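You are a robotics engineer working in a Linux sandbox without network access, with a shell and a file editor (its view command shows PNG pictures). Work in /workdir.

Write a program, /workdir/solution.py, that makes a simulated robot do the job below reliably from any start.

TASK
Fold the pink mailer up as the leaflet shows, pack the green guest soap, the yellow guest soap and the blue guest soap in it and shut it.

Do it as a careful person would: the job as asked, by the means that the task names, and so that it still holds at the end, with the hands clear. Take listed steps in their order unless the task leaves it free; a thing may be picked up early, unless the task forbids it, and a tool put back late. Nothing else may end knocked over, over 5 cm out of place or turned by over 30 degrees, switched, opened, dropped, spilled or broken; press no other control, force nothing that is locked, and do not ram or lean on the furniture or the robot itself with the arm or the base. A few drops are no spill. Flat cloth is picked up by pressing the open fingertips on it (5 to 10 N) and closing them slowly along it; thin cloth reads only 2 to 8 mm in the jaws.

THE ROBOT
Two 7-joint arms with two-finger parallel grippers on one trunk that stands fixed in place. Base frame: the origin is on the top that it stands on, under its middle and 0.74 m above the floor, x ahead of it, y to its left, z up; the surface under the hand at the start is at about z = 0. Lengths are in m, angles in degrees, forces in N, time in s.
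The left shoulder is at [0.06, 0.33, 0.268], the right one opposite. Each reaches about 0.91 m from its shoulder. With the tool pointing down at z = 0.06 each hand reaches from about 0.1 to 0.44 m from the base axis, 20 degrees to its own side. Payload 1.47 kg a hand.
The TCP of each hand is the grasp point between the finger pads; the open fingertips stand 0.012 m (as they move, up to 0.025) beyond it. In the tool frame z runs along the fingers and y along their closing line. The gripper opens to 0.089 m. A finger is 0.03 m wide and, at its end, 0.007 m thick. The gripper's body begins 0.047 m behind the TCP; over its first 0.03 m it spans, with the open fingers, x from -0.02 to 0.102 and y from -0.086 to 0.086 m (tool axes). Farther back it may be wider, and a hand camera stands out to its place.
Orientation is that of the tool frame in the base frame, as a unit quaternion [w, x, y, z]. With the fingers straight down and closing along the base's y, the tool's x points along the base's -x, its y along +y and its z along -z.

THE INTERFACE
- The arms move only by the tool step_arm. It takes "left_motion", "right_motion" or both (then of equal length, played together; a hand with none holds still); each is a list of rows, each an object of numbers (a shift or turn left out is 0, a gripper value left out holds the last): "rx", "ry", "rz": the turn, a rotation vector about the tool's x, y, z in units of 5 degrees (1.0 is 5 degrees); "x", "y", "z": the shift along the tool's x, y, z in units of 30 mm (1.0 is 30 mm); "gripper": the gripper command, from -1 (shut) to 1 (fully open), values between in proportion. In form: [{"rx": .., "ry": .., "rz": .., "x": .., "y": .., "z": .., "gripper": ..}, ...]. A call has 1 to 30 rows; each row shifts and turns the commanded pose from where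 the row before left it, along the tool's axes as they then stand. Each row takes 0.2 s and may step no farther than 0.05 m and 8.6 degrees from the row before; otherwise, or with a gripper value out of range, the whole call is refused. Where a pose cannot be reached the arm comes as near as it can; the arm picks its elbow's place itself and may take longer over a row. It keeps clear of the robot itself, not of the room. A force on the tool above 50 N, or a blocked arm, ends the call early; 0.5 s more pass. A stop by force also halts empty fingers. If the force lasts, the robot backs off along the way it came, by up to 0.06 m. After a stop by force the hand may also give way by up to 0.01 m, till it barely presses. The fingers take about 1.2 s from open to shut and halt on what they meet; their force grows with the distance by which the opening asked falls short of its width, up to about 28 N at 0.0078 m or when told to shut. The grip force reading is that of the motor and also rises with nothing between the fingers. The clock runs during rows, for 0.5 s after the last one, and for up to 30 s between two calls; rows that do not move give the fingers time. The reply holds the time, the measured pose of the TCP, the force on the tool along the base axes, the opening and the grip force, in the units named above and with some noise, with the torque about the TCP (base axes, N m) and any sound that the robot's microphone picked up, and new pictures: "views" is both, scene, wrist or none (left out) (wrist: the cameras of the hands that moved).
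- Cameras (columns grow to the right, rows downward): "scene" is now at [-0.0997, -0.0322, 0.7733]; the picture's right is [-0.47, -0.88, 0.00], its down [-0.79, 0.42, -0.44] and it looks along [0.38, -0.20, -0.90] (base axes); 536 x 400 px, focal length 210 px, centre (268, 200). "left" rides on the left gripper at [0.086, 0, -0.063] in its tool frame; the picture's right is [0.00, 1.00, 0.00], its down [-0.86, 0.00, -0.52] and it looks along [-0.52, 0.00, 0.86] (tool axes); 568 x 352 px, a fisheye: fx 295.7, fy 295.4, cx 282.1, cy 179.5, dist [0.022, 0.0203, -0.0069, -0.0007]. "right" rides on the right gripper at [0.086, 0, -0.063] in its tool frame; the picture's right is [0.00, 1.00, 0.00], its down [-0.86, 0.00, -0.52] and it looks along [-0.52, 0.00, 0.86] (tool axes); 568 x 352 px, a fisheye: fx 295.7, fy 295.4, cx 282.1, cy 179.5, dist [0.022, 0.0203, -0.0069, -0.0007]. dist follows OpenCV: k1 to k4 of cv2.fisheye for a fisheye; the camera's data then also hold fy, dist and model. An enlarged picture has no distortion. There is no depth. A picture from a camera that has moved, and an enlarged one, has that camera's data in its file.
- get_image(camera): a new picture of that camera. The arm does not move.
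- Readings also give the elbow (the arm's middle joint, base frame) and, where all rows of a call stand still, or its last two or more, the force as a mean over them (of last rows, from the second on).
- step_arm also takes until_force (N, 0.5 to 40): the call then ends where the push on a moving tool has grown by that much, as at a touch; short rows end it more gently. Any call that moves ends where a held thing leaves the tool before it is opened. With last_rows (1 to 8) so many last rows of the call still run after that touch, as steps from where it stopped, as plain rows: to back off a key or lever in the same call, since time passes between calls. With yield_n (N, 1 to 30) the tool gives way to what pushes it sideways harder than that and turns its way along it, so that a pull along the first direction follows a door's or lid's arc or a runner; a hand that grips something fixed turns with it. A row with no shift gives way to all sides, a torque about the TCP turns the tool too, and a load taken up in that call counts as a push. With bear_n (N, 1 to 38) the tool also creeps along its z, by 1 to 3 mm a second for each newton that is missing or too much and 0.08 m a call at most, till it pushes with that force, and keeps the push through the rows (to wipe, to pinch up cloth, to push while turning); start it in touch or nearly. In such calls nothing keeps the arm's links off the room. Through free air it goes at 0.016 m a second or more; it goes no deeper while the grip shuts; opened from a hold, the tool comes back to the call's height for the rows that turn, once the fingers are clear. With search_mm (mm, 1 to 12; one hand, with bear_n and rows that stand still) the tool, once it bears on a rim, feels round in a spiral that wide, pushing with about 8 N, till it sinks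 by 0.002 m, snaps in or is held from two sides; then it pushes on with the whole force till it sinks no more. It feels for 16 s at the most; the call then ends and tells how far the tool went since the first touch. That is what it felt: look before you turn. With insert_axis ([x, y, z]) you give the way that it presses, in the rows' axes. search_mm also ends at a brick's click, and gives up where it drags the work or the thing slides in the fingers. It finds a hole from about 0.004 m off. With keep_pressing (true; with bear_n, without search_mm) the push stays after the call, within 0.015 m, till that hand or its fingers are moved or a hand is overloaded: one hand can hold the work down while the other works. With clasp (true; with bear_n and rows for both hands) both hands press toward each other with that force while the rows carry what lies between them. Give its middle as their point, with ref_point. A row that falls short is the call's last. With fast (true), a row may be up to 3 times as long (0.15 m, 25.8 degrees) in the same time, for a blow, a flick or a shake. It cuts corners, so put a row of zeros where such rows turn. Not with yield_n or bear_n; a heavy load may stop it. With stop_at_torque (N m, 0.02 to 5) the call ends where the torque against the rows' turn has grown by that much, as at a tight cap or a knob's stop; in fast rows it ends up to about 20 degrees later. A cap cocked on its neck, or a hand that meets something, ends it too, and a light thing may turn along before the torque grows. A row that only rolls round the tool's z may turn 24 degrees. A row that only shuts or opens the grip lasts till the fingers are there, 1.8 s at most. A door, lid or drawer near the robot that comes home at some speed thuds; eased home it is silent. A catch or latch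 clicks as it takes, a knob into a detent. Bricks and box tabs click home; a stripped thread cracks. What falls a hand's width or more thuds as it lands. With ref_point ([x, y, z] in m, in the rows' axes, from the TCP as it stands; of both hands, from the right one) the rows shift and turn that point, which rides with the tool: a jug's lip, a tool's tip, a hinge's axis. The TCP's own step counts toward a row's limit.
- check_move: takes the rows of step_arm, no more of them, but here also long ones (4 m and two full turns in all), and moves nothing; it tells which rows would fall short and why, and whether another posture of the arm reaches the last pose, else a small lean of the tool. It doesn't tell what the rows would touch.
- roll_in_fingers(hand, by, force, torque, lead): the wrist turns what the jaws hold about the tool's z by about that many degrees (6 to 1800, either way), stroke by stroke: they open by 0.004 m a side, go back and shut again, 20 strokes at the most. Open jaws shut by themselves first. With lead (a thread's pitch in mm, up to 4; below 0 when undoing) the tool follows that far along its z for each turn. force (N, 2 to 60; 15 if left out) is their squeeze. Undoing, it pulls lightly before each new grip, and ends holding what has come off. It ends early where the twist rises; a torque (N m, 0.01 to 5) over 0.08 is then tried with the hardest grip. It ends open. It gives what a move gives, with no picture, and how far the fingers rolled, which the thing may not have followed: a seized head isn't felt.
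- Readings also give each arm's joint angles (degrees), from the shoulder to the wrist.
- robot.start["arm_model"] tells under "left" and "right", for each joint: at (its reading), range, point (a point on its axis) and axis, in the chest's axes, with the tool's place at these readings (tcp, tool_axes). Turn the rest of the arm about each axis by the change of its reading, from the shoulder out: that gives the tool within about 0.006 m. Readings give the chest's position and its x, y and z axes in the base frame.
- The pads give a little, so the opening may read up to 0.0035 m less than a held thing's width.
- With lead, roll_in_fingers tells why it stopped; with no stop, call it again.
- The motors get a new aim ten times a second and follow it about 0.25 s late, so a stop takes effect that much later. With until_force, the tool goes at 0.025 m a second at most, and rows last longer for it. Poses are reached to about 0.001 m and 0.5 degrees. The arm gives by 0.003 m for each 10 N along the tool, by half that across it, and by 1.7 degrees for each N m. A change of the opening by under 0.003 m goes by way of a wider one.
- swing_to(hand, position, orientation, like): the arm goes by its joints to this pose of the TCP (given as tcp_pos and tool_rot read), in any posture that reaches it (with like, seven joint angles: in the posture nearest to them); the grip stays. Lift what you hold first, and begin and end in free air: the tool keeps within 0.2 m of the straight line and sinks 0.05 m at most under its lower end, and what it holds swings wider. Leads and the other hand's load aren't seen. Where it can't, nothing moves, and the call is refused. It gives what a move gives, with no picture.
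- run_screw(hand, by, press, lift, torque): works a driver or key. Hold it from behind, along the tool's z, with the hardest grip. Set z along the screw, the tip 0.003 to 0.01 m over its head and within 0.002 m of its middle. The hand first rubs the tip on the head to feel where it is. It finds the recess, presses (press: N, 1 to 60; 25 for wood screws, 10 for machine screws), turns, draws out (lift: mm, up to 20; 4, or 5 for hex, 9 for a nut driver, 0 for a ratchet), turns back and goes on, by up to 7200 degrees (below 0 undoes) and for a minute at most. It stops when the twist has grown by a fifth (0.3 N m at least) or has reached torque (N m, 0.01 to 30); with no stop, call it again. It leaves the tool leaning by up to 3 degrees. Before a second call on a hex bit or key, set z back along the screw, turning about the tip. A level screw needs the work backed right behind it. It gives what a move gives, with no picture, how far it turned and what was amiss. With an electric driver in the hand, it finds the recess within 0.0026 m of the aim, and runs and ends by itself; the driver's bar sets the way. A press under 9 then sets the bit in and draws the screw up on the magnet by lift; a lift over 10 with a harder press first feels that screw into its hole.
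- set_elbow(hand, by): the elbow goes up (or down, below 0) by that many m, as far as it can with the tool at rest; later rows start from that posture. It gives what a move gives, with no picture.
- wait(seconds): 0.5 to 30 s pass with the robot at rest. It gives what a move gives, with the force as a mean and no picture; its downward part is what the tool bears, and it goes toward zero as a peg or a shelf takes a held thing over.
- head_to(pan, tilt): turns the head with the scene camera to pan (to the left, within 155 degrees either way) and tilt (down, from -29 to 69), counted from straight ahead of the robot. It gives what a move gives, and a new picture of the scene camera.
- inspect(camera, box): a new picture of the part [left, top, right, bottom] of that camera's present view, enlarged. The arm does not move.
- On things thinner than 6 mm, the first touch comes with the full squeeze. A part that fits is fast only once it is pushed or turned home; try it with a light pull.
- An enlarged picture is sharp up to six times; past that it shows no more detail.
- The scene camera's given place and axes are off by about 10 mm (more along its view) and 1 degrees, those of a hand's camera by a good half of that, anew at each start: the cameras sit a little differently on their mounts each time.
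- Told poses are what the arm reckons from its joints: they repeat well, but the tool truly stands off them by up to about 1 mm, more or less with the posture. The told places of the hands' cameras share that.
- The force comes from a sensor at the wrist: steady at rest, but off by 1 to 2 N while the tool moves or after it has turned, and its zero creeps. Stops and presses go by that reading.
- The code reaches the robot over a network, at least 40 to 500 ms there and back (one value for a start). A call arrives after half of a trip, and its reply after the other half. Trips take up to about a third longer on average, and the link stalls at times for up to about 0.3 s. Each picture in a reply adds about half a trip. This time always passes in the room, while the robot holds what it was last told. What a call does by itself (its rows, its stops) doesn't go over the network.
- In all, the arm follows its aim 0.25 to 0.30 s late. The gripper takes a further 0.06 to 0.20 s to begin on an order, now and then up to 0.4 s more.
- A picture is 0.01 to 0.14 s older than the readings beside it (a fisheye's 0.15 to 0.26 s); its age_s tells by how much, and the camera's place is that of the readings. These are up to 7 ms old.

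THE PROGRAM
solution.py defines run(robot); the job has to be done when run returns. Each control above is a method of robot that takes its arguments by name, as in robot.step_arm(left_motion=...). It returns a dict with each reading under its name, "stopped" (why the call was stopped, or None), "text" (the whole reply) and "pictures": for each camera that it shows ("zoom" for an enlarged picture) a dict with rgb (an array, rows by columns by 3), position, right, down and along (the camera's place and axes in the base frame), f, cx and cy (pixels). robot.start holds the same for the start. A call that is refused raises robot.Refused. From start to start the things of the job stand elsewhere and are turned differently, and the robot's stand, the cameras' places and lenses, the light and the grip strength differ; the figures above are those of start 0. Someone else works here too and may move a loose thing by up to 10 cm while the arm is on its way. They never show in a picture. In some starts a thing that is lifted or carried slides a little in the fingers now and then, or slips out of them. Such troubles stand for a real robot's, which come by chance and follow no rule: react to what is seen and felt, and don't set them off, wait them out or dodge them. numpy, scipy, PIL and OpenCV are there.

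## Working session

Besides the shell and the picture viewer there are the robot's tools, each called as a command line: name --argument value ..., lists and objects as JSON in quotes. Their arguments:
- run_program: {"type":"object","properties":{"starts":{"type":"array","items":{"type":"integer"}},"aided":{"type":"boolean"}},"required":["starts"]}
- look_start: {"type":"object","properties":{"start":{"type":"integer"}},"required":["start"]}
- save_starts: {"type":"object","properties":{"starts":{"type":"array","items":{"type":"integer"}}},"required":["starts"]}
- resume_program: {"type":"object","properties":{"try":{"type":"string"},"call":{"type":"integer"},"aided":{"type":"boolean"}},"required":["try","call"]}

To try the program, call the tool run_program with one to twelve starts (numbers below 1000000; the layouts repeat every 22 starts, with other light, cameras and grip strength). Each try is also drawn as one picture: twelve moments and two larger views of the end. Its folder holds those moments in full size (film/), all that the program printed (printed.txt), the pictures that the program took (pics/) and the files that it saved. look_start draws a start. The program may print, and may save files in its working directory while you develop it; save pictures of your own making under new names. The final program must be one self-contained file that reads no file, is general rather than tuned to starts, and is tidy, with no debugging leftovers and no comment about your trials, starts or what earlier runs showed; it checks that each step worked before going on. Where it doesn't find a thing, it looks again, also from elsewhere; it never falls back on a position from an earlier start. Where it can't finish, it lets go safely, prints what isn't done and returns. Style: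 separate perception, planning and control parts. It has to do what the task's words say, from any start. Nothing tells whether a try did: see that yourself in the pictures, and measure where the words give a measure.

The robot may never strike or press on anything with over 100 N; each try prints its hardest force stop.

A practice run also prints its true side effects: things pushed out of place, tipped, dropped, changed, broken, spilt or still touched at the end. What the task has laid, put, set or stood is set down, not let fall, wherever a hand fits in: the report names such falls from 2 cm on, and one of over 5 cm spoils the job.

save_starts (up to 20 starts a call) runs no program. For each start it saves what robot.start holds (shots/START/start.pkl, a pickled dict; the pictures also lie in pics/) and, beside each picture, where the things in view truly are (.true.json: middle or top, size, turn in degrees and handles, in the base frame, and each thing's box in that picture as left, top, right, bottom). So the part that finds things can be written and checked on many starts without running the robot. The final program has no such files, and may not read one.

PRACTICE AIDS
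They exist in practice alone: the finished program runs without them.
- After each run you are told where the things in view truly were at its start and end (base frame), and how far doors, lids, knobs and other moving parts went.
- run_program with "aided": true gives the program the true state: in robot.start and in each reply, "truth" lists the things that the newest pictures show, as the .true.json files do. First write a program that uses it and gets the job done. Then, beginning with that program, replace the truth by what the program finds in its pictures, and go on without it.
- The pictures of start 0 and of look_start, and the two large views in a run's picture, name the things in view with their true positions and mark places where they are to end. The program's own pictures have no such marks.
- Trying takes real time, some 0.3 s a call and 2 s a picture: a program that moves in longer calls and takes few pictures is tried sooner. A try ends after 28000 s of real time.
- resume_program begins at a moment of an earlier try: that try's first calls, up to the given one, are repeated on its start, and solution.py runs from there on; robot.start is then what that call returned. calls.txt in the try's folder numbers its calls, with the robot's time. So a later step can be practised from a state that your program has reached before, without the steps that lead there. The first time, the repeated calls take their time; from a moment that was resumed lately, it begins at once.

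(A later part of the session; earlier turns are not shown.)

```bash
cd /workdir && cat src/d_control.py src/e_job.py
```

```text
# ======================================================================================================
# Control: moving the hands and feeling for contact
# ======================================================================================================

class Hands:
    """Drives both hands by poses, and keeps track of what they were last told."""

    def __init__(self, robot):
        self.robot, self.last = robot, robot.start
        self.aim = {side: self.measured(side) for side in NAME}
        self.heard, self.busy = "", LEFT

    def call(self, name, **arguments):
        try:
            reply = getattr(self.robot, name)(**arguments)
        except self.robot.Refused as refusal:
            raise Trouble(str(refusal)) from None
        if "left_tcp_pos" in reply:
            self.last = reply
        self.heard += reply["text"]
        return reply

    def wait(self, seconds=0.5):
        self.call("wait", seconds=seconds)

    def gap(self, side):
        return self.last[NAME[side] + "_grip_width"] * 1000

    def force(self, side):
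        return np.array(self.last.get(NAME[side] + "_mean force", self.last[NAME[side] + "_wrist_force"]))

    def measured(self, side, gap=None):
        w, x, y, z = self.last[NAME[side] + "_tool_rot"]
        axes = Rotation.from_quat([x, y, z, w]).as_matrix()
        gap, tail = self.gap(side) if gap is None else gap, -axes[:, 2]
        tip = np.array(self.last[NAME[side] + "_tcp_pos"]) * 1000 - tail * finger_reach(gap)
        lean = spin(bearing(tail))[:, 0] * math.degrees(math.acos(min(1, tail[2])))
        return np.array([*tip, bearing(turn([lean[1], -lean[0], 0]) @ axes[:, 0]), *lean, gap])

    def swing(self, side, pose, joints):
        """Goes through free air to a pose, in the posture given."""
        self.grip(side, pose[6])
        tcp, axes = tcp_of(pose)
        x, y, z, w = Rotation.from_matrix(axes).as_quat().tolist()
        reply = self.call("swing_to", hand=NAME[side], position=(tcp / 1000).tolist(), orientation=[w, x, y, z],
                          like=joints.tolist())
        if reply["stopped"]:
            self.aim[side] = self.measured(side, pose[6])
            raise Trouble(reply["stopped"])
        self.aim[side] = pose

    def grip(self, side, gap):
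        if gap != self.aim[side][6]:
            self.move({side: with_gap(self.aim[side], gap)})

    def _row(self, side, pose):
        (start, before), (end, after) = tcp_of(self.aim[side]), tcp_of(pose)
        rotation = np.degrees(Rotation.from_matrix(before.T @ after).as_rotvec())
        values = np.append(before.T @ (end - start) / 30, rotation / 5).round(7)
        row = dict(zip(("x", "y", "z", "rx", "ry", "rz"), values.tolist()))
        if pose[6] != self.aim[side][6]:
            row["gripper"] = float(np.clip(2 * pose[6] / WIDE - 1, -1, 1))
        self.aim[side] = pose
        return row

    def _timed(self, paths, pace):
        """The poses row by row. The arms lag and would cut a sharp corner, so they rest there."""
        paths = {side: np.vstack([self.aim[side], path]) for side, path in paths.items()}
        rows, speed = {side: [] for side in paths}, None
        for leg in range(1, max(map(len, paths.values()))):
            ends = {side: path[np.minimum([leg - 1, leg], len(path) - 1)] for side, path in paths.items()}
            steps = max(steps_needed(a, b, pace) for a, b in ends.values())
            before, speed = speed, np.array([b[:3] - a[:3] for a, b in ends.values()]) / steps
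            corner = leg > 1 and np.linalg.norm(speed - before) > 12
            for side, (a, b) in ends.items():
                rows[side] += [a] * (2 if corner else 0) + between(a, b, steps)
        return rows

    def move(self, paths, pace=35, alarms=6):
        """Moves one hand or both together through poses, by at most `pace` a row.

        Card that springs off a finger is reported as a lost load and halts both hands; so many alarms are passed over.
        """
        rest, self.busy = self._timed(paths, pace), min(paths)
        while any(rest.values()):
            rows = {NAME[side] + "_motion": [self._row(side, pose) for pose in rest[side][:30]] for side in rest}
            reply = self.call("step_arm", **rows)
            if reply["stopped"] or "short by" in reply["text"] or "out of reach" in reply["text"]:
                row = re.search(r"row (\d+)", reply["text"])
                rest = {side: path[int(row.group(1)) - 1 if row else 0:] for side, path in rest.items()}
                idle = {side: self.aim[side] for side in NAME if side not in rest}
                self.aim = {side: self.measured(side, rest.get(side, [self.aim[side]])[0][6]) for side in NAME}
                if not alarms or "left the tool" not in reply["text"]:
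                    raise Trouble(reply["stopped"] or "a pose is out of reach")
                if idle:
                    self.move(idle, 2, alarms - 1)
                return self.move(rest, pace + 1, alarms - 1)
            rest = {side: path[30:] for side, path in rest.items()}

    def settle(self, *sides):
        """In free air, takes out what the hands have drifted from their aims."""
        goals = {side: self.aim[side] for side in sides}
        for _ in range(2):
            now = {side: self.measured(side, goal[6]) for side, goal in goals.items()}
            off = {side: goal for side, goal in goals.items() if np.abs(pose_change(now[side], goal)).max() > 0.8}
            if off:
                self.aim.update({side: now[side] for side in off})
                self.move(off)

    def go(self, goals):
        self.move(goals)
        self.settle(*goals)

    def touch(self, poses):
        """Lands the fingertips gently on the table; gives the height at which each came to rest."""
        self.move({side: [shifted(pose, z=z) for z in (6, 4, 3, *np.arange(2.4, -2.1, -0.4))]
                   for side, pose in poses.items()})
        return {side: self.measured(side)[2] for side in poses}

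    def press(self, side, force, brace=(0, 0)):
        """Presses on flat card below the hand, with no sideways load but `brace`."""
        pose, zero = self.aim[side], self.force(side)
        self.move({side: [at_height(pose, z) for z in (8, 6, 5, *np.arange(4.4, 1.9, -0.4), 1, -0.5, -2)]})
        felt = self.force(side) - zero
        more = force / max(felt[2], 8)
        self.move({side: shifted(at_height(pose, max(-14, 2.3 - 4.3 * more)), (felt[:2] * more + brace) / 2.3)}, 2)
        felt = self.force(side) - zero
        deeper = max(-14.5 - self.aim[side][2], min(0, felt[2] - force) / 3)
        self.move({side: shifted(self.aim[side], (felt[:2] + brace) / 3.5, deeper)}, 2)

    def bear(self, side, way, force):
        """Lands 5 mm before an edge and pushes on it with that force; gives the depth of the push."""
        pose, zero = self.aim[side], self.force(side)[:2] @ way
        start, depth = at_height(pose, self.touch({side: at_height(pose, 0)})[side] - 0.6), force / 2.2
        for _ in range(4):
            self.move({side: [at_height(self.aim[side], start[2]), shifted(start, way * (5 + depth))]}, 2)
            lacking = force - (zero - self.force(side)[:2] @ way)
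            if lacking < 0.8:
                return depth
            depth += min(3, lacking / 1.5)
        raise Trouble("the card's edge was not felt")

    def pinch(self, side, thickest):
        """Shuts the fingers on card."""
        self.grip(side, 0)
        if not 0.8 < self.gap(side) < thickest:
            raise Trouble("the fingers did not close on the card")

    def holds(self, side, width):
        return abs(self.gap(side) - width) < 4

    def set_down(self, side, path, width):
        """Carries a thing of that width along a path and lowers it gently at the end."""
        if not self.holds(side, width):
            raise Trouble("the fingers did not close on the soap")
        self.move({side: path[:-1]}, 16, alarms=0)
        self.settle(side)
        self.move({side: shifted(path[-1], z=8)}, 8, alarms=0)
        self.move({side: shifted(path[-1], z=-0.5)}, 1)

    def rise(self, side, height=CRUISE):
        """Lets go of any card and takes the hand straight up."""
        if self.aim[side][2] < height - 1:
            if self.aim[side][6] < 25 and self.gap(side) > 0.8:
                self.grip(side, max(30, self.gap(side) + 15))
            self.move({side: [shifted(self.aim[side], z=z) for z in (4, 8, 14)] + [at_height(self.aim[side], height)]})

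    def let_go(self):
        """Lifts the hand that moved last, then the one that may still be holding the work."""
        for side in (self.busy, -self.busy):
            self.rise(side)


# ======================================================================================================
# The job: the steps in their order, each one checked by a look
# ======================================================================================================

class Unfinished(Exception):
    """A step failed every time it was tried."""


class Job:
    def __init__(self, robot):
        self.hands = Hands(robot)
        self.eyes = Eyes(self.hands.call)
        self.planner = Planner(robot.start)
        self.expected, self.at_work = None, []
        self.latched, self.set_down = set(), set()

    @property
    def scene(self):
        return self.eyes.scene

    @property
    def mailer(self):
        return self.scene.mailer

    @property
    def folds(self):
        return self.scene.mailer.folds

    def run(self):
        self.step("finding the mailer", lambda: self.scene, self.survey)
        lead = self.planner.lead
        self.fold_long_walls(lead)
        for side in (-lead, lead):
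            self.fold_side(side)
        self.pack()
        self.shut(lead)

    # ------------------------------------------------------------------ the order of work

    def fold_long_walls(self, side):
        self.step("raising the lid", lambda: lid_slope(self.folds) > 33, self.raise_lid, -side, at="flat", tries=4)
        self.step("standing the lid", lambda: lid_slope(self.folds) > 68, self.stand_lid, side, at="lid")
        self.step("lifting the front wall", lambda: self.folds["front"] > 16, self.lift_front, side, at="front", tries=6)
        self.step("folding the front wall", lambda: self.folds["front"] > 82, self.fold_front, side, at="front")
        self.step("folding the back wall", lambda: self.folds["back"] > 82, self.fold_back, side, at=-side)

    def fold_side(self, side):
        name = NAME[side]
        self.step(f"folding the {name} ears", lambda: min(self.folds["front ear", side], self.folds["back ear", side]) > 65,
                  self.fold_ears, side, at=side)
        self.step(f"lifting the {name} side", lambda: side_chord(self.folds, side) > 36, self.lift_side, side, at=side, tries=5)
        self.step(f"locking the {name} side", lambda: side in self.latched, self.lock_side, side, at=side)

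    def pack(self):
        for _ in range(4 * len(SOAPS)):
            sides = {self.planner.nearer_side(soap) for colour, soap in self.scene.soaps.items() if colour in self.unpacked()}
            if sides:
                side = min(sides, key=lambda side: self.mailer.off(self.planner.stations[side]))
                self.prepare(side)
                self.attempt(self.pack_next, side)
            elif self.unpacked():
                self.attempt(self.seek_soaps)
        if self.unpacked():
            raise Unfinished("packing the soaps: " + ", ".join(self.unpacked()))

    def shut(self, side):
        for wing in (side, -side):
            self.step(f"folding the {NAME[wing]} wing", lambda: self.folds["wing", wing] > 86, self.fold_wing, wing, at=wing)
        self.step("bending the tuck", lambda: self.folds["tuck"] > 17, self.bend_tuck, side, at="shut")
        self.step("folding the tuck", lambda: self.folds["tuck"] > 40, self.fold_tuck, side)
        self.step("folding the lid", lambda: lid_slope(self.folds) > 115, self.fold_lid, side)
        self.step("tucking in", lambda: lid_slope(self.folds) > 155, self.tuck_in, side, tries=4)
        self.step("shutting the lid", lambda: lid_slope(self.folds) > 177, self.press_lid, side)

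    def step(self, name, done, action, *arguments, at=None, tries=3):
        """Repeats an action, with the mailer at its station, until a look shows that it has worked."""
        for _ in range(tries):
            if not done() and at:
                self.prepare(at)
            if not done():
                self.attempt(action, *arguments)
        if not done():
            raise Unfinished(name)

    def prepare(self, name):
        """Clears the soaps out of the way and brings the mailer to a station."""
        station = self.planner.stations[name]
        for _ in range(24 if name == "flat" else 7):
            stray = [colour for colour, soap in self.scene.soaps.items()
                     if len(self.latched) < 2 and self.planner.in_the_way(soap)]
            if stray:
                self.attempt(self.park_one, stray)
            elif self.mailer.off(station) < (7 if name == "flat" else 14):
                return
            else:
                self.attempt(self.carry if lid_slope(self.folds) > 62 else self.clasp, station)
        raise Unfinished("bringing the mailer to where it can be folded")

    def attempt(self, action, *arguments):
        self.expected = None
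        try:
            action(*arguments)
        except Trouble as trouble:
            print(f"{action.__name__.replace('_', ' ')}: {trouble}")
        for outlook in OUTLOOKS[::-1]:
            self.withdraw(outlook)
            if not self.scene or self.eyes.look(self.expected or self.mailer):
                return
        raise Unfinished("finding the mailer again")

    def expect(self, folds=(), place=None):
        """Tells the next look what the action under way should come to."""
        self.expected = self.mailer.moved(place or self.mailer).folded(folds)

    # ------------------------------------------------------------------ getting about

    def hover(self, side, path):
        """Brings a hand to above the start of a path, in a posture that suits all of it."""
        leeway, joints = self.planner.rehearse(side, path)
        if leeway < -10:
            raise Trouble("the arm has no room for that")
        gate, *way_in = self.planner.way_in(side, path[0])
        self.hands.swing(side, gate, joints)
        self.at_work.append(side)
        self.hands.move({side: way_in})

    def reach(self, side, path):
        if side not in self.at_work:
            self.hover(side, path)
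        self.hands.go({side: at_height(path[0], max(10, path[0][2]))})

    def land(self, side, path):
        """Comes down on the mailer at the start of a path, after a last glance from just above it."""
        self.reach(side, [shifted(path[0], z=45)] + path)
        self.eyes.confirm(NAME[-side])
        self.hands.move({side: path[0]}, 12)
        self.hands.settle(side)

    def withdraw(self, outlook):
        """Lifts the hands off, takes them out in the reverse order of their coming, and swings them to an outlook."""
        hands = self.hands
        hands.rise(hands.busy)
        while self.at_work:
            side = self.at_work.pop()
            hands.rise(side)
            hands.move({side: self.planner.way_in(side, hands.aim[side])[::-1]})
        for side in NAME:
            pose = AHEAD.pose(side, *outlook)
            if not np.array_equal(pose, hands.aim[side]):
                hands.swing(side, pose, self.planner.best_posture(side, [pose])[1])

    def survey(self):
        self.eyes.turn_head()
        for side in NAME:
            self.hands.rise(side, LOOKOUT[2])
        views = []
        for outlook in OUTLOOKS:
            self.withdraw(outlook)
            views += self.eyes.all_views()
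        self.eyes.survey(views)
        self.planner.lay_out(self.scene)

    # ------------------------------------------------------------------ moving the mailer

    def clasp(self, station):
        """Takes the blank between one finger of each hand and slides it toward a station."""
        hands, (stages, fingers) = self.hands, self.planner.next_slide(station)
        starts, ends = ({side: finger(stages[k], 8) for side, finger in fingers.items()} for k in (0, -1))
        for side in sorted(NAME, key=lambda side: starts[side][0] + side * starts[side][1]):
            self.hover(side, finger_path(fingers[side], stages))
        hands.go({side: [drawn_back(pose, 150), drawn_back(pose, 50)] for side, pose in starts.items()})
        self.eyes.confirm(NAME[LEFT])
        hands.go({side: shifted(pose, z=10) for side, pose in starts.items()})
        heights = {side: pose[2] for side, pose in starts.items()}
        if max(heights.values()) < 9:
            heights = {side: max(z, heights[side] - 0.6) - 1.2 for side, z in hands.touch(starts).items()}
        self.expect(place=stages[-1])
        for mailers, clear, pace in ((stages[:1], 8, 3), (stages[:1], -1.7, 3), (stages, -1.7, 8), (stages[-1:], 8, 3)):
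            hands.move({side: [at_height(finger(mailer, clear), heights[side]) for mailer in mailers]
                        for side, finger in fingers.items()}, pace)
        hands.move({side: drawn_back(pose, 150) for side, pose in ends.items()})

    def carry(self, station):
        """Slides the mailer by a finished side wall, or by the standing tuck while there is none."""
        hands, stages = self.hands, slide(self.mailer, self.mailer, station)

        def grips(side, mailers, gap, above=0):
            return [side_grip(mailer, side, 99.7, 30 + above, gap) if self.latched else tuck_grip(mailer, side, 0, gap, above)
                    for mailer in mailers]

        side = max(self.latched or NAME, key=lambda side: self.planner.rehearse(side, grips(side, stages, 36))[0])
        self.land(side, grips(side, stages[:1], 36, 30) + grips(side, stages, 36))
        hands.move({side: grips(side, stages[:1], 36)}, 12)
        hands.pinch(side, 14)
        self.expect(place=station)
        hands.move({side: grips(side, stages, 0, 1.5) + grips(side, stages[-1:], 0)}, 6)
        hands.grip(side, 30)
        hands.move({side: grips(side, stages[-1:], 30, 45)})

    # ------------------------------------------------------------------ folding

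    def hold_down(self, side, path, hold, force, brace=(0, 0)):
        """The other hand presses the card to the table; this one goes to the start of its path."""
        self.land(-side, [hold])
        self.hands.press(-side, force, brace)
        self.reach(side, path)

    def hold_for_side(self, side, path):
        """Holds the box by its far side wall once that stands, and by its bottom until then."""
        if -side in self.latched:
            self.land(-side, [side_grip(self.mailer, -side, 99.7, 18, 30)])
            self.hands.pinch(-side, 14)
            self.reach(side, path)
        else:
            self.hold_down(side, path, self.mailer.pose(-side, 76, -20, 12, TO_FRONT, gap=WIDE), 20)

    def raise_lid(self, side):
        mailer = self.mailer
        path = [lid_finger(mailer, side, 0, 202.5, 0)] + raise_lid(mailer, side)
        self.hold_down(side, path, mailer.pose(-side, 75, -35, 12, 20, gap=WIDE), 19)
        self.expect({"back": 36, "lid": 8})
        if lid_chord(self.folds) < 4:
            self.hands.bear(side, mailer.way(0, -1), 5.5)
            self.hands.move({side: loosen_lid(mailer, side, self.hands.aim[side])})
        self.hands.move({side: path[1:]})

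    def push_lid(self, side, path, seconds):
        self.hold_down(side, path, self.mailer.pose(-side, 200, 10, 12, TO_FRONT), 25)
        self.hands.move({side: path})
        self.hands.wait(seconds)
        self.hands.move({side: [pose for pose in path[::-1] if self.mailer.local(pose[:3])[1] < 130]})

    def stand_lid(self, side):
        self.expect({"back": 69, "lid": 9})
        self.push_lid(side, stand_lid(self.mailer, side, 134), 3)

    def fold_back(self, side):
        self.expect({"back": 87, **{("back ear", end): -12 for end in NAME}})
        self.push_lid(side, overfold_back(self.mailer, side), 30)

    def lift_front(self, side):
        edge = front_edge(self.mailer, side)
        path = [edge.pose(0, -5)] + edge.pry(4, 3.5, 55)
        self.hover(side, path)                  # the holding arm will bar the way there
        self.hold_down(side, path, self.mailer.pose(-side, -74, 12, 12, 20), 32)
        self.expect({"front": 24})
        push = self.hands.bear(side, -edge.out[:2], 9)
        self.hands.move({side: edge.pry(push, 3.5, 55) + edge.follow((45, 35, 25), (0, -3, -8))})

    def fold_front(self, side):
        mailer = self.mailer
        path = fold_front(mailer, side, 149)
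        self.hold_down(side, path, mailer.pose(-side, 45, 16, 12, TO_FRONT, back=-6, gap=WIDE), 30, mailer.way(0, -5))
        self.expect({"front": 87, **{("front ear", end): -12 for end in NAME}})
        self.hands.move({side: path})
        self.hands.wait(30)
        self.hands.move({side: leave_front(mailer, side, 149)})

    def fold_ears(self, side):
        strokes = fold_back_ear(self.mailer, side), fold_front_ear(self.mailer, side)
        self.hold_for_side(side, [pose for stroke in strokes for path in stroke for pose in path])
        self.expect({("back ear", side): 95, ("front ear", side): 95})
        for way_in, way_out in strokes:
            self.hands.move({side: way_in})
            self.hands.wait(5)
            self.hands.move({side: way_out})

    def lift_side(self, side):
        edge, rest = side_edge(self.mailer, side), side_chord(self.folds, side)
        start = [edge.pose(0, -5)] if rest < 7 else edge.follow([rest], -12) + edge.follow(sweep(rest, 60, 4), 2.5)
        upright = edge.follow([*sweep(65, 95, 5), *sweep(85, 45, 10)], 1) + edge.follow([44], -15)
        self.hold_for_side(side, start + upright)
        self.expect({("outer", side): 46})
        if rest < 7:
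            start = edge.pry(self.hands.bear(side, -edge.out[:2], 6), 0, 60)
        self.hands.move({side: start + upright})

    def lock_side(self, side):
        """Nudges both long walls upright, so that the ears lie low, rolls the side over them and clicks it home."""
        mailer, hands = self.mailer, self.hands
        lid, front, roll = stand_lid(mailer, side, 100, 40), fold_front(mailer, side, 91), roll_side(mailer, side)
        nudges = (lid + lid[::-1] + [at_height(lid[0], 225), at_height(front[0], 225)] + front
                  + leave_front(mailer, side, 91) + [at_height(front[0], 130), at_height(roll[0], 130)])
        self.hold_for_side(side, nudges + roll + pinch_side(mailer, side))
        self.expect({("outer", side): 90, ("top", side): 90, ("inner", side): 90,
                     ("front ear", side): 90, ("back ear", side): 90})
        hands.heard = ""
        hands.move({side: nudges + roll})
        hands.move({side: pinch_side(mailer, side)}, 2.5)
        hands.wait(1)
        if hands.gap(side) > 14:
            raise Trouble("the side did not roll down")
        hands.grip(side, 25)
        hands.move({side: side_grip(mailer, side, 99.7, 70, 25)})
        hands.grip(side, 0)
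        hands.move({side: [side_grip(mailer, side, 98, z, 0) for z in (62, 51.5, 62)]}, 1.5)
        if "click" in hands.heard:
            self.latched.add(side)

    # ------------------------------------------------------------------ the soaps

    def unpacked(self):
        return [colour for colour in SOAPS
                if colour not in self.set_down or not is_packed(self.mailer, self.scene.soaps[colour])]

    def park_one(self, colours):
        for colour in colours:
            try:
                self.planner.parking(colour)
            except Trouble:
                continue
            return self.move_soap(colour, self.planner.parking)
        raise Trouble("no soap can be set aside")

    def pack_next(self, side):
        near = [colour for colour, soap in self.scene.soaps.items()
                if colour in self.unpacked() and self.planner.nearer_side(soap) == side]
        for colour in near:
            if self.planner.packing(colour):
                self.set_down.discard(colour)
                self.move_soap(colour, self.planner.packing)
                self.set_down.add(colour)
                return
        self.park_one(near)

    def seek_soaps(self):
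        for outlook in OUTLOOKS:
            self.withdraw(outlook)
            self.eyes.find_soaps(self.eyes.all_views())

    def move_soap(self, colour, plan):
        hands = self.hands
        grasp, path = plan(colour)
        side = grasp.side
        self.reach(side, [shifted(with_gap(path[0], grasp.open), z=60)] + path)
        soap = self.eyes.confirm_soap(NAME[side], colour)
        path[0] = grasp.pose(soap, 0, grasp.tight)
        hands.move({side: [grasp.pose(soap, lift, grasp.open) for lift in (30, 0)]}, 12)
        hands.grip(side, grasp.tight)
        hands.wait(1)
        try:
            hands.set_down(side, path, grasp.width)
        except Trouble:
            if hands.holds(side, grasp.width):
                reached = np.argmin([np.linalg.norm(pose[:3] - hands.aim[side][:3]) for pose in path[1:]])
                hands.set_down(side, path[reached + 1::-1], grasp.width)
            raise
        finally:
            hands.grip(side, grasp.width + 5)
            hands.wait(1)
        hands.move({side: with_gap(path[-2], grasp.width + 5)}, 10)

    # ------------------------------------------------------------------ shutting

    def fold_wing(self, side):
        way_in, way_out = fold_wing(self.mailer, side)
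        self.land(-side, [tuck_grip(self.mailer, -side, 58, 40)])
        self.hands.pinch(-side, 6)
        self.reach(side, way_in + way_out)
        self.expect({("wing", side): 96})
        self.hands.move({side: way_in})
        self.hands.wait(5)
        self.hands.move({side: way_out})

    def hold_by_rim(self, side, path):
        """The other hand leans on the outer edge of its side wall, clear of the closing lid."""
        hold = self.mailer.pose(-side, 104.7, -3, 56, TO_END, 20, at=(-7, 0, 0))
        self.land(-side, [shifted(hold, z=10)])
        self.hands.move({-side: [shifted(hold, z=2), shifted(hold, self.mailer.way(-2 * side, -1.5), -13.5)]}, 1)
        self.reach(side, path)

    def bend_tuck(self, side):
        def grip(tuck, gap=0, above=0):
            return tuck_grip(self.mailer, side, -15, gap, above, 14, tuck=tuck)

        rest = self.folds["tuck"]
        path = [grip(tuck) for tuck in (*sweep(rest, 55, 5), *sweep(50, 30, 5))]
        self.hold_by_rim(side, [grip(rest, 40, 45)] + path)
        self.hands.move({side: grip(rest, 40)}, 12)
        self.hands.pinch(side, 6)
        self.expect({"tuck": 26})
        self.hands.move({side: path})
        self.hands.grip(side, 30)
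        self.hands.move({side: grip(30, 30, 60)})

    def fold_tuck(self, side):
        path = fold_tuck(self.mailer, side)
        self.hold_by_rim(side, path)
        self.expect({"tuck": 50})
        self.hands.move({side: path})

    def fold_lid(self, side):
        path = lower_lid(self.mailer, side, 160)
        self.hold_by_rim(side, path)
        self.expect({"lid": 36})
        self.hands.move({side: path + path[:6:-2]})

    def tuck_in(self, side):
        path = tuck_in(self.mailer, side)
        self.hold_by_rim(side, path)
        self.expect({"lid": 165 - self.folds["back"], "tuck": 100})
        self.hands.move({side: path})

    def press_lid(self, side):
        """Presses the lid home, and sets the front wall upright, which the tuck has pushed out."""
        lid, front = lower_lid(self.mailer, side, 182), fold_front(self.mailer, side, 90, -25)
        path = lid + [at_height(lid[-1], 70), at_height(front[0], 70)] + front + front[:1]
        self.hold_by_rim(side, path)
        self.expect({"lid": 180 - self.folds["back"], "tuck": 90})
        self.hands.move({side: path})


def run(robot):
    job = Job(robot)
    try:
        job.run()
        print("The mailer is folded, packed and shut.")
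    except (Unfinished, Trouble) as reason:
        print(f"Not done, nor anything after it: {reason}.")
        job.hands.let_go()
```

```bash
cd /workdir && cat dev/mock.py && cat dev/shim.py && cat dev/s.sh dev/l.sh dev/j.sh dev/b.sh
```

```text
exec(open('/workdir/dev/pv.py').read())
for f in sorted(glob.glob('/workdir/src/[de]*.py')): exec(compile(open(f).read(),f,'exec'))
import json
from scipy.spatial.distance import cdist
def truth(n):
    T={}
    for f in glob.glob('/workdir/shots/%d/pics/*.true.json'%n):
        for t in json.load(open(f))['things']: T[t['name']]=t
    return T
def real_scene(n):
    for f in sorted(glob.glob('/workdir/runs/*/survey.pkl'))[::-1]:
        d=f.rsplit('/',1)[0]
        if int(d.split('start')[1])%22==n and glob.glob(d+'/00[23]?_look.pkl'):
            return load(sorted(glob.glob(d+'/00[23]?_look.pkl'))[0])[1]
    return load_sc(n,'p')[0]
def links(arm,j):
    tcp,tool,pts,_=arm.forward(j); c=[pts[1],pts[3],pts[5],tcp-tool[:,2]*130]
    return np.vstack([np.linspace(a,b,14) for a,b in zip(c,c[1:])]),tcp,tool
def body(arm,j,gap):
    L,tcp,tool=links(arm,j); hand_points(np.r_[np.zeros(6),gap]); H=HAND_SHAPES[round(gap)]; H=H[H[:,2]>-160]
    return np.vstack([L,tcp+tool[:,2]*finger_reach(gap)+H@tool.T]),np.r_[np.full(14,50),np.full(14,42),np.full(14,38),np.zeros(len(H))]
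class MockHands(Hands):
    def __init__(s,P,start):
        s.P=P; s.last=start; s.aim={q:Hands.measured(s,q,WIDE) for q in NAME}; s.J={q:np.array(start[NAME[q]+'_joint angles']) for q in NAME}; s.busy=LEFT; s.notes=[]
    heard=property(lambda s:'click',lambda s,v:None)
    def joints(s,side): return s.J[side]
    def apart(s):
        (a,ra),(b,rb)=[body(s.P.arms[q],s.J[q],s.aim[q][6]) for q in NAME]; return (cdist(a,b)-ra[:,None]-rb).min()
    def swing(s,side,pose,joints):
        s.aim[side]=pose; d=[]; l=[]; z=[]
        for j in np.linspace(s.J[side],joints,14): s.J[side]=j; d.append(s.apart()); l.append(s.P.leeway(side,j))
        s.notes.append(('S'+NAME[side][0],min(d),min(l)))
    def move(s,paths,pace=35,alarms=6):
        rows=s._timed(paths,max(pace,25)); s.busy=min(paths); d=[1e3]; l=[1e3]
        for k in range(len(rows[min(rows)])):
            for q in rows:
                s.aim[q]=rows[q][k]; j=s.P.arms[q].follow(s.J[q],rows[q][k]); l.append(s.P.leeway(q,j))
                if j is None: raise Trouble('mock: out of reach')
                s.J[q]=j
            if k%3==0 or k==len(rows[q])-1: d.append(s.apart())
        if s.notes and s.notes[-1][0]=='m': o=s.notes.pop(); d.append(o[1]); l.append(o[2])
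        s.notes.append(('m',min(d),min(l)))
    def settle(s,*a): pass
    def wait(s,*a): pass
    def gap(s,side): return s.aim[side][6]
    def measured(s,side,gap=None): return s.aim[side]
    def press(s,side,*a): s.move({side:at_height(s.aim[side],2)})
    def bear(s,side,way,force): s.move({side:at_height(s.aim[side],0)}); return 3
    def pinch(s,side,t): s.grip(side,0)
    def holds(s,*a): return True
    def set_down(s,side,path,width):
        Hands.set_down(s,side,path,width); S=s.P.scene; c=s.eyes.colour; so=S.soaps[c]
        t=Frame(*path[-1][:2],so.yaw+path[-1][3]-path[0][3]); S.soaps[c]=Frame(*t.placed(-so.local(path[0][:2])),t.yaw)
class MockEyes:
    def __init__(s,S): s.S=S; s.scene=None; s.noise=None
    def turn_head(s): pass
    def all_views(s): return []
    def survey(s,v): s.scene=s.S
    def look(s,e):
        if s.noise: e=s.noise(s.scene.mailer,e)
        s.scene.mailer=e; return True
    def confirm(s,c): pass
    def confirm_soap(s,cam,c): s.colour=c; return s.scene.soaps[c]
def mock(n,S=None,verbose=1,until=None,hook=None,noise=None):
    start=pickle.load(open(f'/workdir/shots/{n}/start.pkl','rb'))
    class R: pass
    R.start=start; J=Job(R); J.hands=MockHands(J.planner,start); J.eyes=J.hands.eyes=MockEyes(S or real_scene(n)); real=J.attempt; J.acts=[]
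    def attempt(action,*a):
        if action.__name__==until: raise Unfinished('until')
        J.hands.notes=[]; t=time.process_time(); J.eyes.noise=noise if action.__name__=='push' else None; real(action,*a); N=J.hands.notes; M=J.mailer
        J.acts.append((action.__name__,min([x[1] for x in N if x[0]!='m']+[999]),min([x[1] for x in N]+[999]),min([x[2] for x in N]+[999]),time.process_time()-t))
        if hook: hook(J,action.__name__)
        if not N: raise Unfinished("idle "+action.__name__)
        if verbose: print('%-10s (%.0f,%.0f,%.0f) %.0fs'%(action.__name__,*M.xy,wrap(M.yaw),time.process_time()-t),' '.join('%s%.0f'%x[:2]+('/%.0f'%x[2] if x[2]<5 else '') for x in N[-14:]),flush=True)
    J.attempt=attempt; J.end='done'
    try: J.run()
    except Unfinished as e: J.end=str(e)
    return J
def show(J,a): pass
if __name__=='__main__' and sys.argv[0].endswith('mock.py'): print(mock(int(sys.argv[1])).end)

# ---------------------------------------------------------------- DEV SHIM
import pickle, time, zlib, os, traceback
np.set_printoptions(suppress=True, linewidth=200, precision=1)
LOG = open('log.txt', 'w')
def log(*a): print(*a, file=LOG, flush=True)
def key_name(k): return 'pink mailer ' + ({'front': 'front wall', 'back': 'back wall', 'lid': 'lid', 'tuck': 'tuck flap', 'bottom': 'x'}[k] if isinstance(k, str) else NAME[k[1]] + ' ' + {'outer': 'outer wall', 'top': 'wall top', 'inner': 'inner wall', 'wing': 'lid wing'}.get(k[0], k[0]))
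def ab(k): return k[0].upper() if isinstance(k, str) else NAME[k[1]][0] + ''.join(w[0] for w in k[0].split()).upper()
def fmt(M): return '(%.0f,%.0f,%.1f) ' % (*M.xy, M.yaw) + ' '.join('%s=%.0f' % (ab(k), v) for k, v in M.folds.items() if abs(v) > 1.5)
def truth_mailer(T, old):
    m = T.get('pink mailer')
    K = {'pink mailer back wall': (0, 51.5), 'pink mailer front wall': (0, -51.5), 'pink mailer right outer wall': (103.2, 0), 'pink mailer left outer wall': (-103.2, 0)}
    P = [(K[n], T[n]['pivot']) for n in K if n in T] + ([((0, 0), m['centre'])] if m else [])
    for s in NAME:
        o = T.get('pink mailer %s outer wall' % NAME[s]); i = T.get('pink mailer %s inner wall' % NAME[s])
        if o: P.append(((s * (103.2 + 26.5 * cos(o['now'])), 0), o['centre']))
        if i and i['centre'][2] < 0.003: P += [((s * 163.2, 0), i['pivot']), ((s * 188.7, 0), i['centre'])]
    A = np.array([p[0] for p in P], float); Q = np.array([p[1][:2] for p in P]) * 1000; a = A - A.mean(0); q = Q - Q.mean(0)
    yaw = math.degrees(math.atan2((a[:, 0] * q[:, 1] - a[:, 1] * q[:, 0]).sum(), (a * q).sum()))
    return Mailer(*(Q.mean(0) - spin(yaw) @ A.mean(0)), yaw, {k: T[key_name(k)]['now'] if key_name(k) in T else old.folds[k] for k in PANELS})
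def truth_soaps(T): return {c: Frame(*np.array(T[c + ' guest soap']['centre'][:2]) * 1000, T[c + ' guest soap']['yaw']) for c in SOAPS if c + ' guest soap' in T}
def flat_m(M): return (*M.xy, M.yaw, dict(M.folds))
def flat_s(S): return {c: (*f.xy, f.yaw) for c, f in S.items()}
class Dbg:
    def __init__(s, robot, state):
        s.r = robot; s.start = dict(robot.start); s.Refused = robot.Refused; s.n = 0; s.T = {}; s.pics = []; s.act = ''
        if state: s.start['arm_model'] = state['arm_model']; s.n = state['n']
    def __getattr__(s, name):
        def f(**k):
            s.n += 1; prev = s.job.hands.last
            try: r = getattr(s.r, name)(**k)
            except s.Refused as e: log('  #%d REFUSED' % s.n, name, str(e)[:200]); raise
            s.T.update({t['name']: t for t in r.get('truth', [])})
            for c, p in (r.get('pictures') or {}).items():
                p = dict(p); p['png'] = cv2.imencode('.png', p.pop('rgb'))[1].tobytes(); s.pics.append((k.get('camera', c), p))
            ex = [l for l in r['text'].split('\n') if not l.startswith(('t:', 'left_', 'right_', 'chest', 'head pan', 'stops so far', 'hardest', 'taken', 'truth')) and 'joints allow' not in l and 'as much as was asked' not in l]
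            if name in ('step_arm', 'swing_to', 'wait'):
                H = s.job.hands; keep = H.last; H.last = r; B = s.job.scene.mailer if s.job.scene else Frame(0, 0, 0)
                log('  #%d' % s.n, name[:5], 't%.0f' % r['t'], ' '.join('%s%s F%s g%.1f' % (NAME[q][0], B.local(H.measured(q)[:3]).round(1).tolist(), np.r_[spin(-B.yaw) @ H.force(q)[:2], H.force(q)[2]].round().astype(int).tolist(), H.gap(q)) for q in NAME).replace(', ', ','), ' | '.join(ex)[:240]); H.last = keep
                joints_log(s, name, k, prev, r)
            return r
        return f
JLOG = open('joints.txt', 'w'); ROWS = {LEFT: [], RIGHT: []}
_row = Hands._row
def row(self, side, pose): ROWS[side].append(pose); return _row(self, side, pose)
Hands._row = row
def joints_log(s, name, k, prev, r):
    P = s.job.planner; out = []
    for q in NAME:
        now = np.array(r[NAME[q] + '_joint angles']); j = None
        if name == 'swing_to' and k['hand'] == NAME[q]: j = np.array(k['like'])
        if name == 'step_arm' and ROWS[q]:
            j = np.array(prev[NAME[q] + '_joint angles']); rows = ROWS[q]
            if r['stopped'] or 'short by' in r['text']:
                m = re.search(r'row (\d+)', r['text']); H = s.job.hands; keep = H.last; H.last = r; rows = rows[:int(m.group(1)) - 1 if m else 0] + [H.measured(q)]; H.last = keep
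            for p in rows[::-1][::2][::-1]: j = j if j is None else P.arms[q].follow(j, p)
        ROWS[q] = []
        if j is not None: out.append('%s %s lee %.0f err %.0f' % (NAME[q][0], now.round(1).tolist(), P.leeway(q, now), abs(j - now).max()) + (' pred %s' % j.round().tolist() if abs(j - now).max() > 4 else ''))
    print('#%d' % s.n, s.act, name[:5], ' | '.join(out), 'LEANT' * ('leant' in r['text']), file=JLOG, flush=True)
def dump(job, kind, before, **more):
    R = job.hands.robot; S = job.scene
    state = dict(n=R.n, arm_model=R.start['arm_model'], errors=job.eyes.errors, mailer=flat_m(S.mailer), soaps=flat_s(S.soaps), latched=job.latched, set_down=job.set_down, aim=job.hands.aim,
                 extra={k: v for k, v in job.__dict__.items() if k not in ('hands', 'eyes', 'planner', 'expected')})
    pickle.dump(dict(kind=kind, act=R.act, before=before, pics=R.pics, truth=R.T, state=state, **more), open('%04d_%s.pkl' % (R.n, kind), 'wb')); R.pics = []
def wrap_eye(name):
    real = getattr(Eyes, name, None)
    def f(self, *a):
        job = JOB; R = job.hands.robot; R.T = {}; R.pics = []; S = self.scene; before = (flat_m(S.mailer), flat_s(S.soaps)); t = time.process_time(); out = None
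        try:
            if TRUTH or not real:
                if name == 'look': self.all_views(); out = True; S.mailer = truth_mailer(R.T, a[0]); S.soaps.update(truth_soaps(R.T))
                else: self.picture(a[0])
                if name == 'confirm_soap':
                    out = truth_soaps(R.T)[a[1]]; out.yaw = S.soaps[a[1]].yaw + (out.yaw - S.soaps[a[1]].yaw + 90) % 180 - 90
                    if out.off(S.soaps[a[1]], 30) > 20: S.soaps[a[1]] = out; raise Trouble('soap moved')
            else:
                out = real(self, *a)
            return out
        finally:
            if name == 'look':
                log('LOOK #%d' % R.n, fmt(S.mailer), '%.1fs' % (time.process_time() - t), {c[0]: np.r_[f.xy, f.yaw].round().astype(int).tolist() for c, f in S.soaps.items()})
                if R.T and not TRUTH: log('TRUE     ', fmt(truth_mailer(R.T, S.mailer)), {c[0]: np.r_[f.xy, f.yaw].round().astype(int).tolist() for c, f in truth_soaps(R.T).items()})
            dump(job, name, before, args=[flat_m(x) if isinstance(x, Mailer) else x for x in a])
    setattr(Eyes, name, f)
for name in ('look', 'confirm', 'confirm_soap'): wrap_eye(name)
_attempt = Job.attempt
def attempt(self, action, *a):
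    R = self.hands.robot; R.act = action.__name__; log('ACT #%d' % R.n, R.act, [x.xy.round().tolist() if isinstance(x, Frame) else x for x in a])
    COUNT[R.act] = COUNT.get(R.act, 0) + 1
    if STOP and COUNT.get(STOP[0], 0) >= STOP[1] or sum(COUNT.values()) > MOST: raise Unfinished('dev stop')
    def act(*a):
        try: return action(*a)
        except Trouble as e: log('TROUBLE', e, [(f.name, f.lineno) for f in traceback.extract_tb(e.__traceback__)][1:]); raise
    act.__name__ = action.__name__
    return _attempt(self, act, *a)
Job.attempt = attempt; COUNT = {}
_survey = Eyes.survey
def survey(self, views):
    R = JOB.hands.robot
    try: _survey(self, views)
    finally: pickle.dump(dict(pics=R.pics, truth=R.T, table=self.scene and self.scene.table.__dict__, blank=self.scene and flat_m(self.scene.mailer), arm_model=R.start['arm_model']), open('survey.pkl', 'wb'))
    log('SURVEY', fmt(self.scene.mailer), self.scene.table.low, self.scene.table.high)
Eyes.survey = survey
_init = Job.__init__
def init(self, robot):
    global JOB
    state = RESUME and pickle.load(open(RESUME, 'rb'))['state']
    R = Dbg(robot, state); R.job = JOB = self; _init(self, R)
    if state:
        sv = pickle.load(open(os.path.dirname(RESUME) + '/survey.pkl', 'rb')); pickle.dump(sv, open('survey.pkl', 'wb'))
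        tb = Table.__new__(Table); tb.__dict__ = sv['table']; E = self.eyes; E.errors = state['errors']; E.scene = Scene(tb, Mailer(*state['mailer'])); E.scene.soaps = {c: Frame(*v) for c, v in state['soaps'].items()}
        p = dict(sv['pics'][0][1]); p['rgb'] = cv2.imdecode(np.frombuffer(p['png'], np.uint8), 1); E.overview = E._view('scene', p)
        def pc(p): p = dict(p); p['rgb'] = cv2.imdecode(np.frombuffer(p['png'], np.uint8), 1); return p
        V = [E._view(c, pc(p)) for c, p in sv['pics'][-4:-1]]; blank = Mailer(*sv['blank']) if 'blank' in sv else truth_mailer(sv['truth'], Mailer(0, 0, 0)); E.backdrops = [(v, blank) for v in V]
        self.__dict__.update(state['extra']); self.hands.aim = state['aim']; self.planner.lay_out(E.scene); R.act = "resume"; D = pickle.load(open(RESUME, "rb")); E.scene.mailer = Mailer(*D["before"][0]); E.look(Mailer(*D["args"][0]))
Job.__init__ = init
_run = run
def run(robot):
    try: _run(robot)
    except Exception: traceback.print_exc(file=LOG); print(traceback.format_exc()[-600:]); LOG.flush()
    if STOP or MOST < 200: robot.head_to(pan=150, tilt=-20)
_step = Job.step
def step(self, name, *a, **k):
    global FROM
    if FROM and FROM not in name: self.steps_done = self.__dict__.get("steps_done", []) + [name]
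    if name in self.__dict__.setdefault("steps_done", []): return
    FROM = None; _step(self, name, *a, **k); self.steps_done = self.steps_done + [name]
Job.step = step
if 'main' in globals(): Job.run = main
def snap(job, cams=('scene',)):
    for c in cams:
        if c == 'scene': job.eyes.close_up(job.mailer)
        else: job.eyes.picture(c)
    if job.hands.robot.T: log('TRUE     ', fmt(truth_mailer(job.hands.robot.T, job.mailer)))
#!/bin/bash
# one-line summary per start of a run
for d in /workdir/runs/$1*; do echo "== $(basename $d)"; grep '^ACT\|^TROUBLE' $d/log.txt | awk '/^ACT/{if($3==p)n++; else{if(p)printf "%s%s ",p,(n>1?"x"n:""); p=$3;n=1}} /^TROUBLE/{s=$0; sub(/ \[\(.*/,"",s); printf "<%s: %s> ",p,substr(s,9,70)} END{print p (n>1?"x"n:"")}' | sed 's/ carry / /g; s/fold_/f_/g'; grep '^  #' $d/log.txt | grep -v 'left the tool' | sed -E 's/^  (#[0-9]+).* g[0-9.]+ /\1 /' | awk 'NF>1' | grep -v 'heard: click$' | cut -c1-110 | head -${2:-6}; done
#!/bin/bash
# usage: l.sh RUN  [from to]
f=$(ls -d /workdir/runs/$1*|head -1)/log.txt
if [ -z "$2" ]; then grep -v '^  #' $f | sed "s/ [0-9.]*s {.*//; s/ {.*//" | sed -E "s/ [lr]([FB]E|O|T|I)=(8[4-9]|9[0-4])\\b//g" | cut -c1-220; grep "stopped\\|REFUSED\\|short" $f | grep -v TROUBLE | sed "s/; the commanded.*//" | cut -c1-260 | head -20
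else awk -v a=$2 -v b=$3 '{n=$0; sub(/^[^#]*#/,"",n); n+=0; if(n>=a&&n<=b) print}' $f | sed "s/ [0-9.]*s {.*//" | cut -c1-220; fi
#!/bin/bash
# usage: j.sh RUN_startS [from to]
sed 's/\.[0-9]\([],]\)/\1/g; s/, / /g; s/ step_ / /' $(ls -d /workdir/runs/$1*|head -1)/joints.txt | awk -v a=${2:-0} -v b=${3:-99999} '{n=substr($1,2)+0; if(n>=a&&n<=b) print}'
#!/bin/bash
# usage: dev/b.sh "TRUTH=1; RESUME='runs/..../0123_look.pkl'; STOP=('fold_ears',1)"
cd /workdir; cat src/*.py > solution.py
echo "
TRUTH=0; FROM=None; RESUME=None; STOP=None; MOST=200
$1
RESUME = RESUME and '/workdir/' + RESUME" >> solution.py
cat dev/shim.py >> solution.py
python3 -c "import ast;ast.parse(open('solution.py').read())"
```

```bash
cd /workdir && sed -n '/^class Table/,$p' src/b_perception.py
```

```text
class Table:
    """A map of the table from above: how far the mat reaches, and where other things stand on it."""

    CELL, CORNER, SHAPE = 4, np.array([-400, -1000]), (280, 500)
    CELLS = CORNER + CELL * np.moveaxis(np.indices(SHAPE), 0, -1)

    def __init__(self, views, blank):
        points = np.dstack([self.CELLS, np.zeros(self.SHAPE)])
        self.bare = np.any([ndimage.binary_opening(lookup(view.mat, view.pixels(points)) > 0.5) for view in views], 0)
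        near = np.linalg.norm(self.CELLS - blank.xy, axis=2) < 300
        self.bare[near] |= blank.distance(points[near]) < 8
        patches = ndimage.label(ndimage.binary_opening(self.bare, iterations=2))[0]
        mat = patches == 1 + np.argmax(np.bincount(patches.ravel())[1:])
        outline = cv2.boxPoints(cv2.minAreaRect(np.float32(self.CELLS[mat])))
        self.low, self.high = np.sort(outline, 0)[1:3]
        self.inset = -outline_distance(self.CELLS.reshape(-1, 2), outline).reshape(self.SHAPE)
        self.mark_things([])

    def mark_things(self, soaps):
        """Whatever hides the mat and is not known is a thing; a deep one may rise like the leaning leaflet."""
        things = ~self.bare & (self.inset > 25)
        for place, radius in [(post, 100) for post in POSTS] + [(soap.xy, 60) for soap in soaps]:
            things &= np.linalg.norm(self.CELLS - place, axis=2) > radius
        things = ndimage.binary_opening(things, np.ones((4, 4)))
        outside, nearest = ndimage.distance_transform_edt(~things, self.CELL, return_indices=True)
        self.to_thing = outside - ndimage.distance_transform_edt(things, self.CELL)
        depth = ndimage.distance_transform_edt(things, (self.CELL, 1000))
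        self.height = np.clip(2 * ndimage.maximum_filter(depth, (1, 15)), 65, 280)[tuple(nearest)]

    def at(self, layer, points):
        cells = (np.asarray(points)[..., :2] - self.CORNER) / self.CELL
        return ndimage.map_coordinates(layer, cells.reshape(-1, 2).T, order=1, mode="nearest").reshape(cells.shape[:-1])

    def spares_edge(self, path):
        """Whether fingertips on that path never catch on the table's far edge; leaning outward, they ride up on it."""
        inset = self.at(self.inset, path)
        least, (outward, sideways) = np.minimum.accumulate(inset), np.array(path)[:, 4:6].T
        return ((least > 0) | (inset < np.maximum(least, -42) + 1) | (outward > 0.5 * abs(sideways) + 0.1)).all()

    def free_spots(self, spacing):
        every = np.s_[::spacing // self.CELL, ::spacing // self.CELL]
        return self.CELLS[every][np.minimum(self.inset, self.to_thing)[every] > 20]

    def free_ahead(self, y, half_width):
        """The x at which the first thing stands in a lane straight ahead."""
        x = self.CELLS[..., 0]
        return x[(self.to_thing < 0) & (x > 250) & (abs(self.CELLS[..., 1] - y) <= half_width)].min(initial=1000) - 2


class Scene:
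    """All that is known of the things: the table's map, the mailer and the soaps by colour."""

    def __init__(self, table, mailer):
        self.table, self.mailer, self.soaps = table, mailer, {}

    def room_around(self, points):
        """How near each point comes to the mast, the arms' bases and the strange things on the table."""
        x, y, z = np.moveaxis(points, -1, 0)
        mast, base = np.hypot(x, y), np.hypot(x - POSTS[1, 0], abs(y) - POSTS[1, 1])
        table = self.table
        return np.min([mast - 18, np.maximum(mast - 51, z - 80),
                       np.max([abs(x - 30) - 55, abs(y) - 25, abs(z - 90) - 12], 0),
                       base - 66, np.maximum(base - 115, abs(z - 270) - 80),
                       np.maximum(table.at(table.to_thing, points), (z - table.at(table.height, points)) / 2)], 0)

    def to_soaps(self, points, but=None):
        others = [soap_distance(soap, points) for colour, soap in self.soaps.items() if colour != but]
        return np.min(others + [np.full(points.shape[:-1], 1000)], 0)


class Eyes:
    """Takes the pictures and keeps the scene up to date."""

    def __init__(self, call):
        self.call, self.errors, self.scene = call, {}, None
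        self.overview, self.backdrops = None, []

    def _view(self, camera, picture):
        view = View(camera, picture)
        view.correct(self.errors.get(camera, np.zeros(7)))
        for earlier, blank in self.backdrops:
            if np.linalg.norm(view.place - earlier.place) < 5:
                view.discount(earlier, blank)
        return view

    def picture(self, camera):
        return self._view(camera, self.call("get_image", camera=camera)["pictures"][camera])

    def turn_head(self):
        self.overview = self._view("scene", self.call("head_to", pan=0, tilt=69)["pictures"]["scene"])

    def close_up(self, *mailers):
        """The part of the scene camera's view where the mailer may be, enlarged."""
        corners = self.overview.pixels(np.vstack([part for mailer in mailers for part in outlines(mailer.panel_frames())]))
        size = np.array(self.overview.pink.shape[::-1]) - 1
        half = size / 2 * min(1, ((np.ptp(corners, axis=0) + 0.22 * self.overview.focal) / size).max())
        middle = np.clip((corners.min(0) + corners.max(0)) / 2, half, size - half)
        box = np.int32([middle - half, middle + half]).ravel().tolist()
        return self._view("scene", self.call("inspect", camera="scene", box=box)["pictures"]["zoom"])

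    def all_views(self):
        return [self.picture(camera) for camera in (*NAME.values(), "scene")]

    def survey(self, views):
        """From several rounds of views: the cameras' errors, the blank, the soaps and the table's map."""
        blank = find_flat_blank(views[-3:])
        sharp = [view for view in views if view.camera != "scene"] + [self.close_up(blank)]
        self.errors, blank = calibrate(sharp, blank)
        for view in views:
            view.correct(self.errors[view.camera])
        self.scene, self.backdrops = Scene(Table(views, blank), blank), [(view, blank) for view in views[-3:]]
        self.find_soaps(sharp)
        self.scene.table.mark_things(self.scene.soaps.values())

    def find_soaps(self, views):
        """Looks for every soap all over the mat."""
        table = self.scene.table
        for colour in SOAPS:
            soap = find_soap(views, colour, table.CELLS[table.inset > 8])
            if soap and table.at(table.inset, soap.xy) > 8:
                self.scene.soaps[colour] = soap

    def look(self, expected):
        """Finds the mailer and the soaps anew; tells whether the mailer was recognised."""
        views, shapes = self.all_views(), (expected, self.scene.mailer)
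        place = search_mailer(views, shapes, self.scene.table.free_spots(64))
        expected, before = (shape.moved(place) for shape in shapes)
        sharp = views[:2] + [self.close_up(before, expected)]
        found = read_folds(sharp, before, expected)
        self.find_soaps(sharp)
        if is_recognised(sharp, found):
            self.scene.mailer = found
        return self.scene.mailer is found

    def confirm(self, camera):
        """A last glance before a hand lands: the mailer must still be where it was."""
        views, mailer = [self.picture(camera)], self.scene.mailer
        score, found = place_mailer(views, mailer)
        if found.off(mailer) > 12 and overlap(views, mailer) < 0.9 * score:
            raise Trouble("the mailer is no longer where it was")

    def confirm_soap(self, camera, colour):
        """The soap as seen from right above it."""
        soap = self.scene.soaps.pop(colour)
        found = find_soap([self.picture(camera)], colour, soap.xy + block_points((-11, 11), (-11, 11)))
        if found:
            found.yaw = soap.yaw + wrap(2 * (found.yaw - soap.yaw)) / 2
            self.scene.soaps[colour] = found
        if not found or found.off(soap, 35) > 16:
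            raise Trouble(f"the {colour} soap is no longer where it was")
        return found
```

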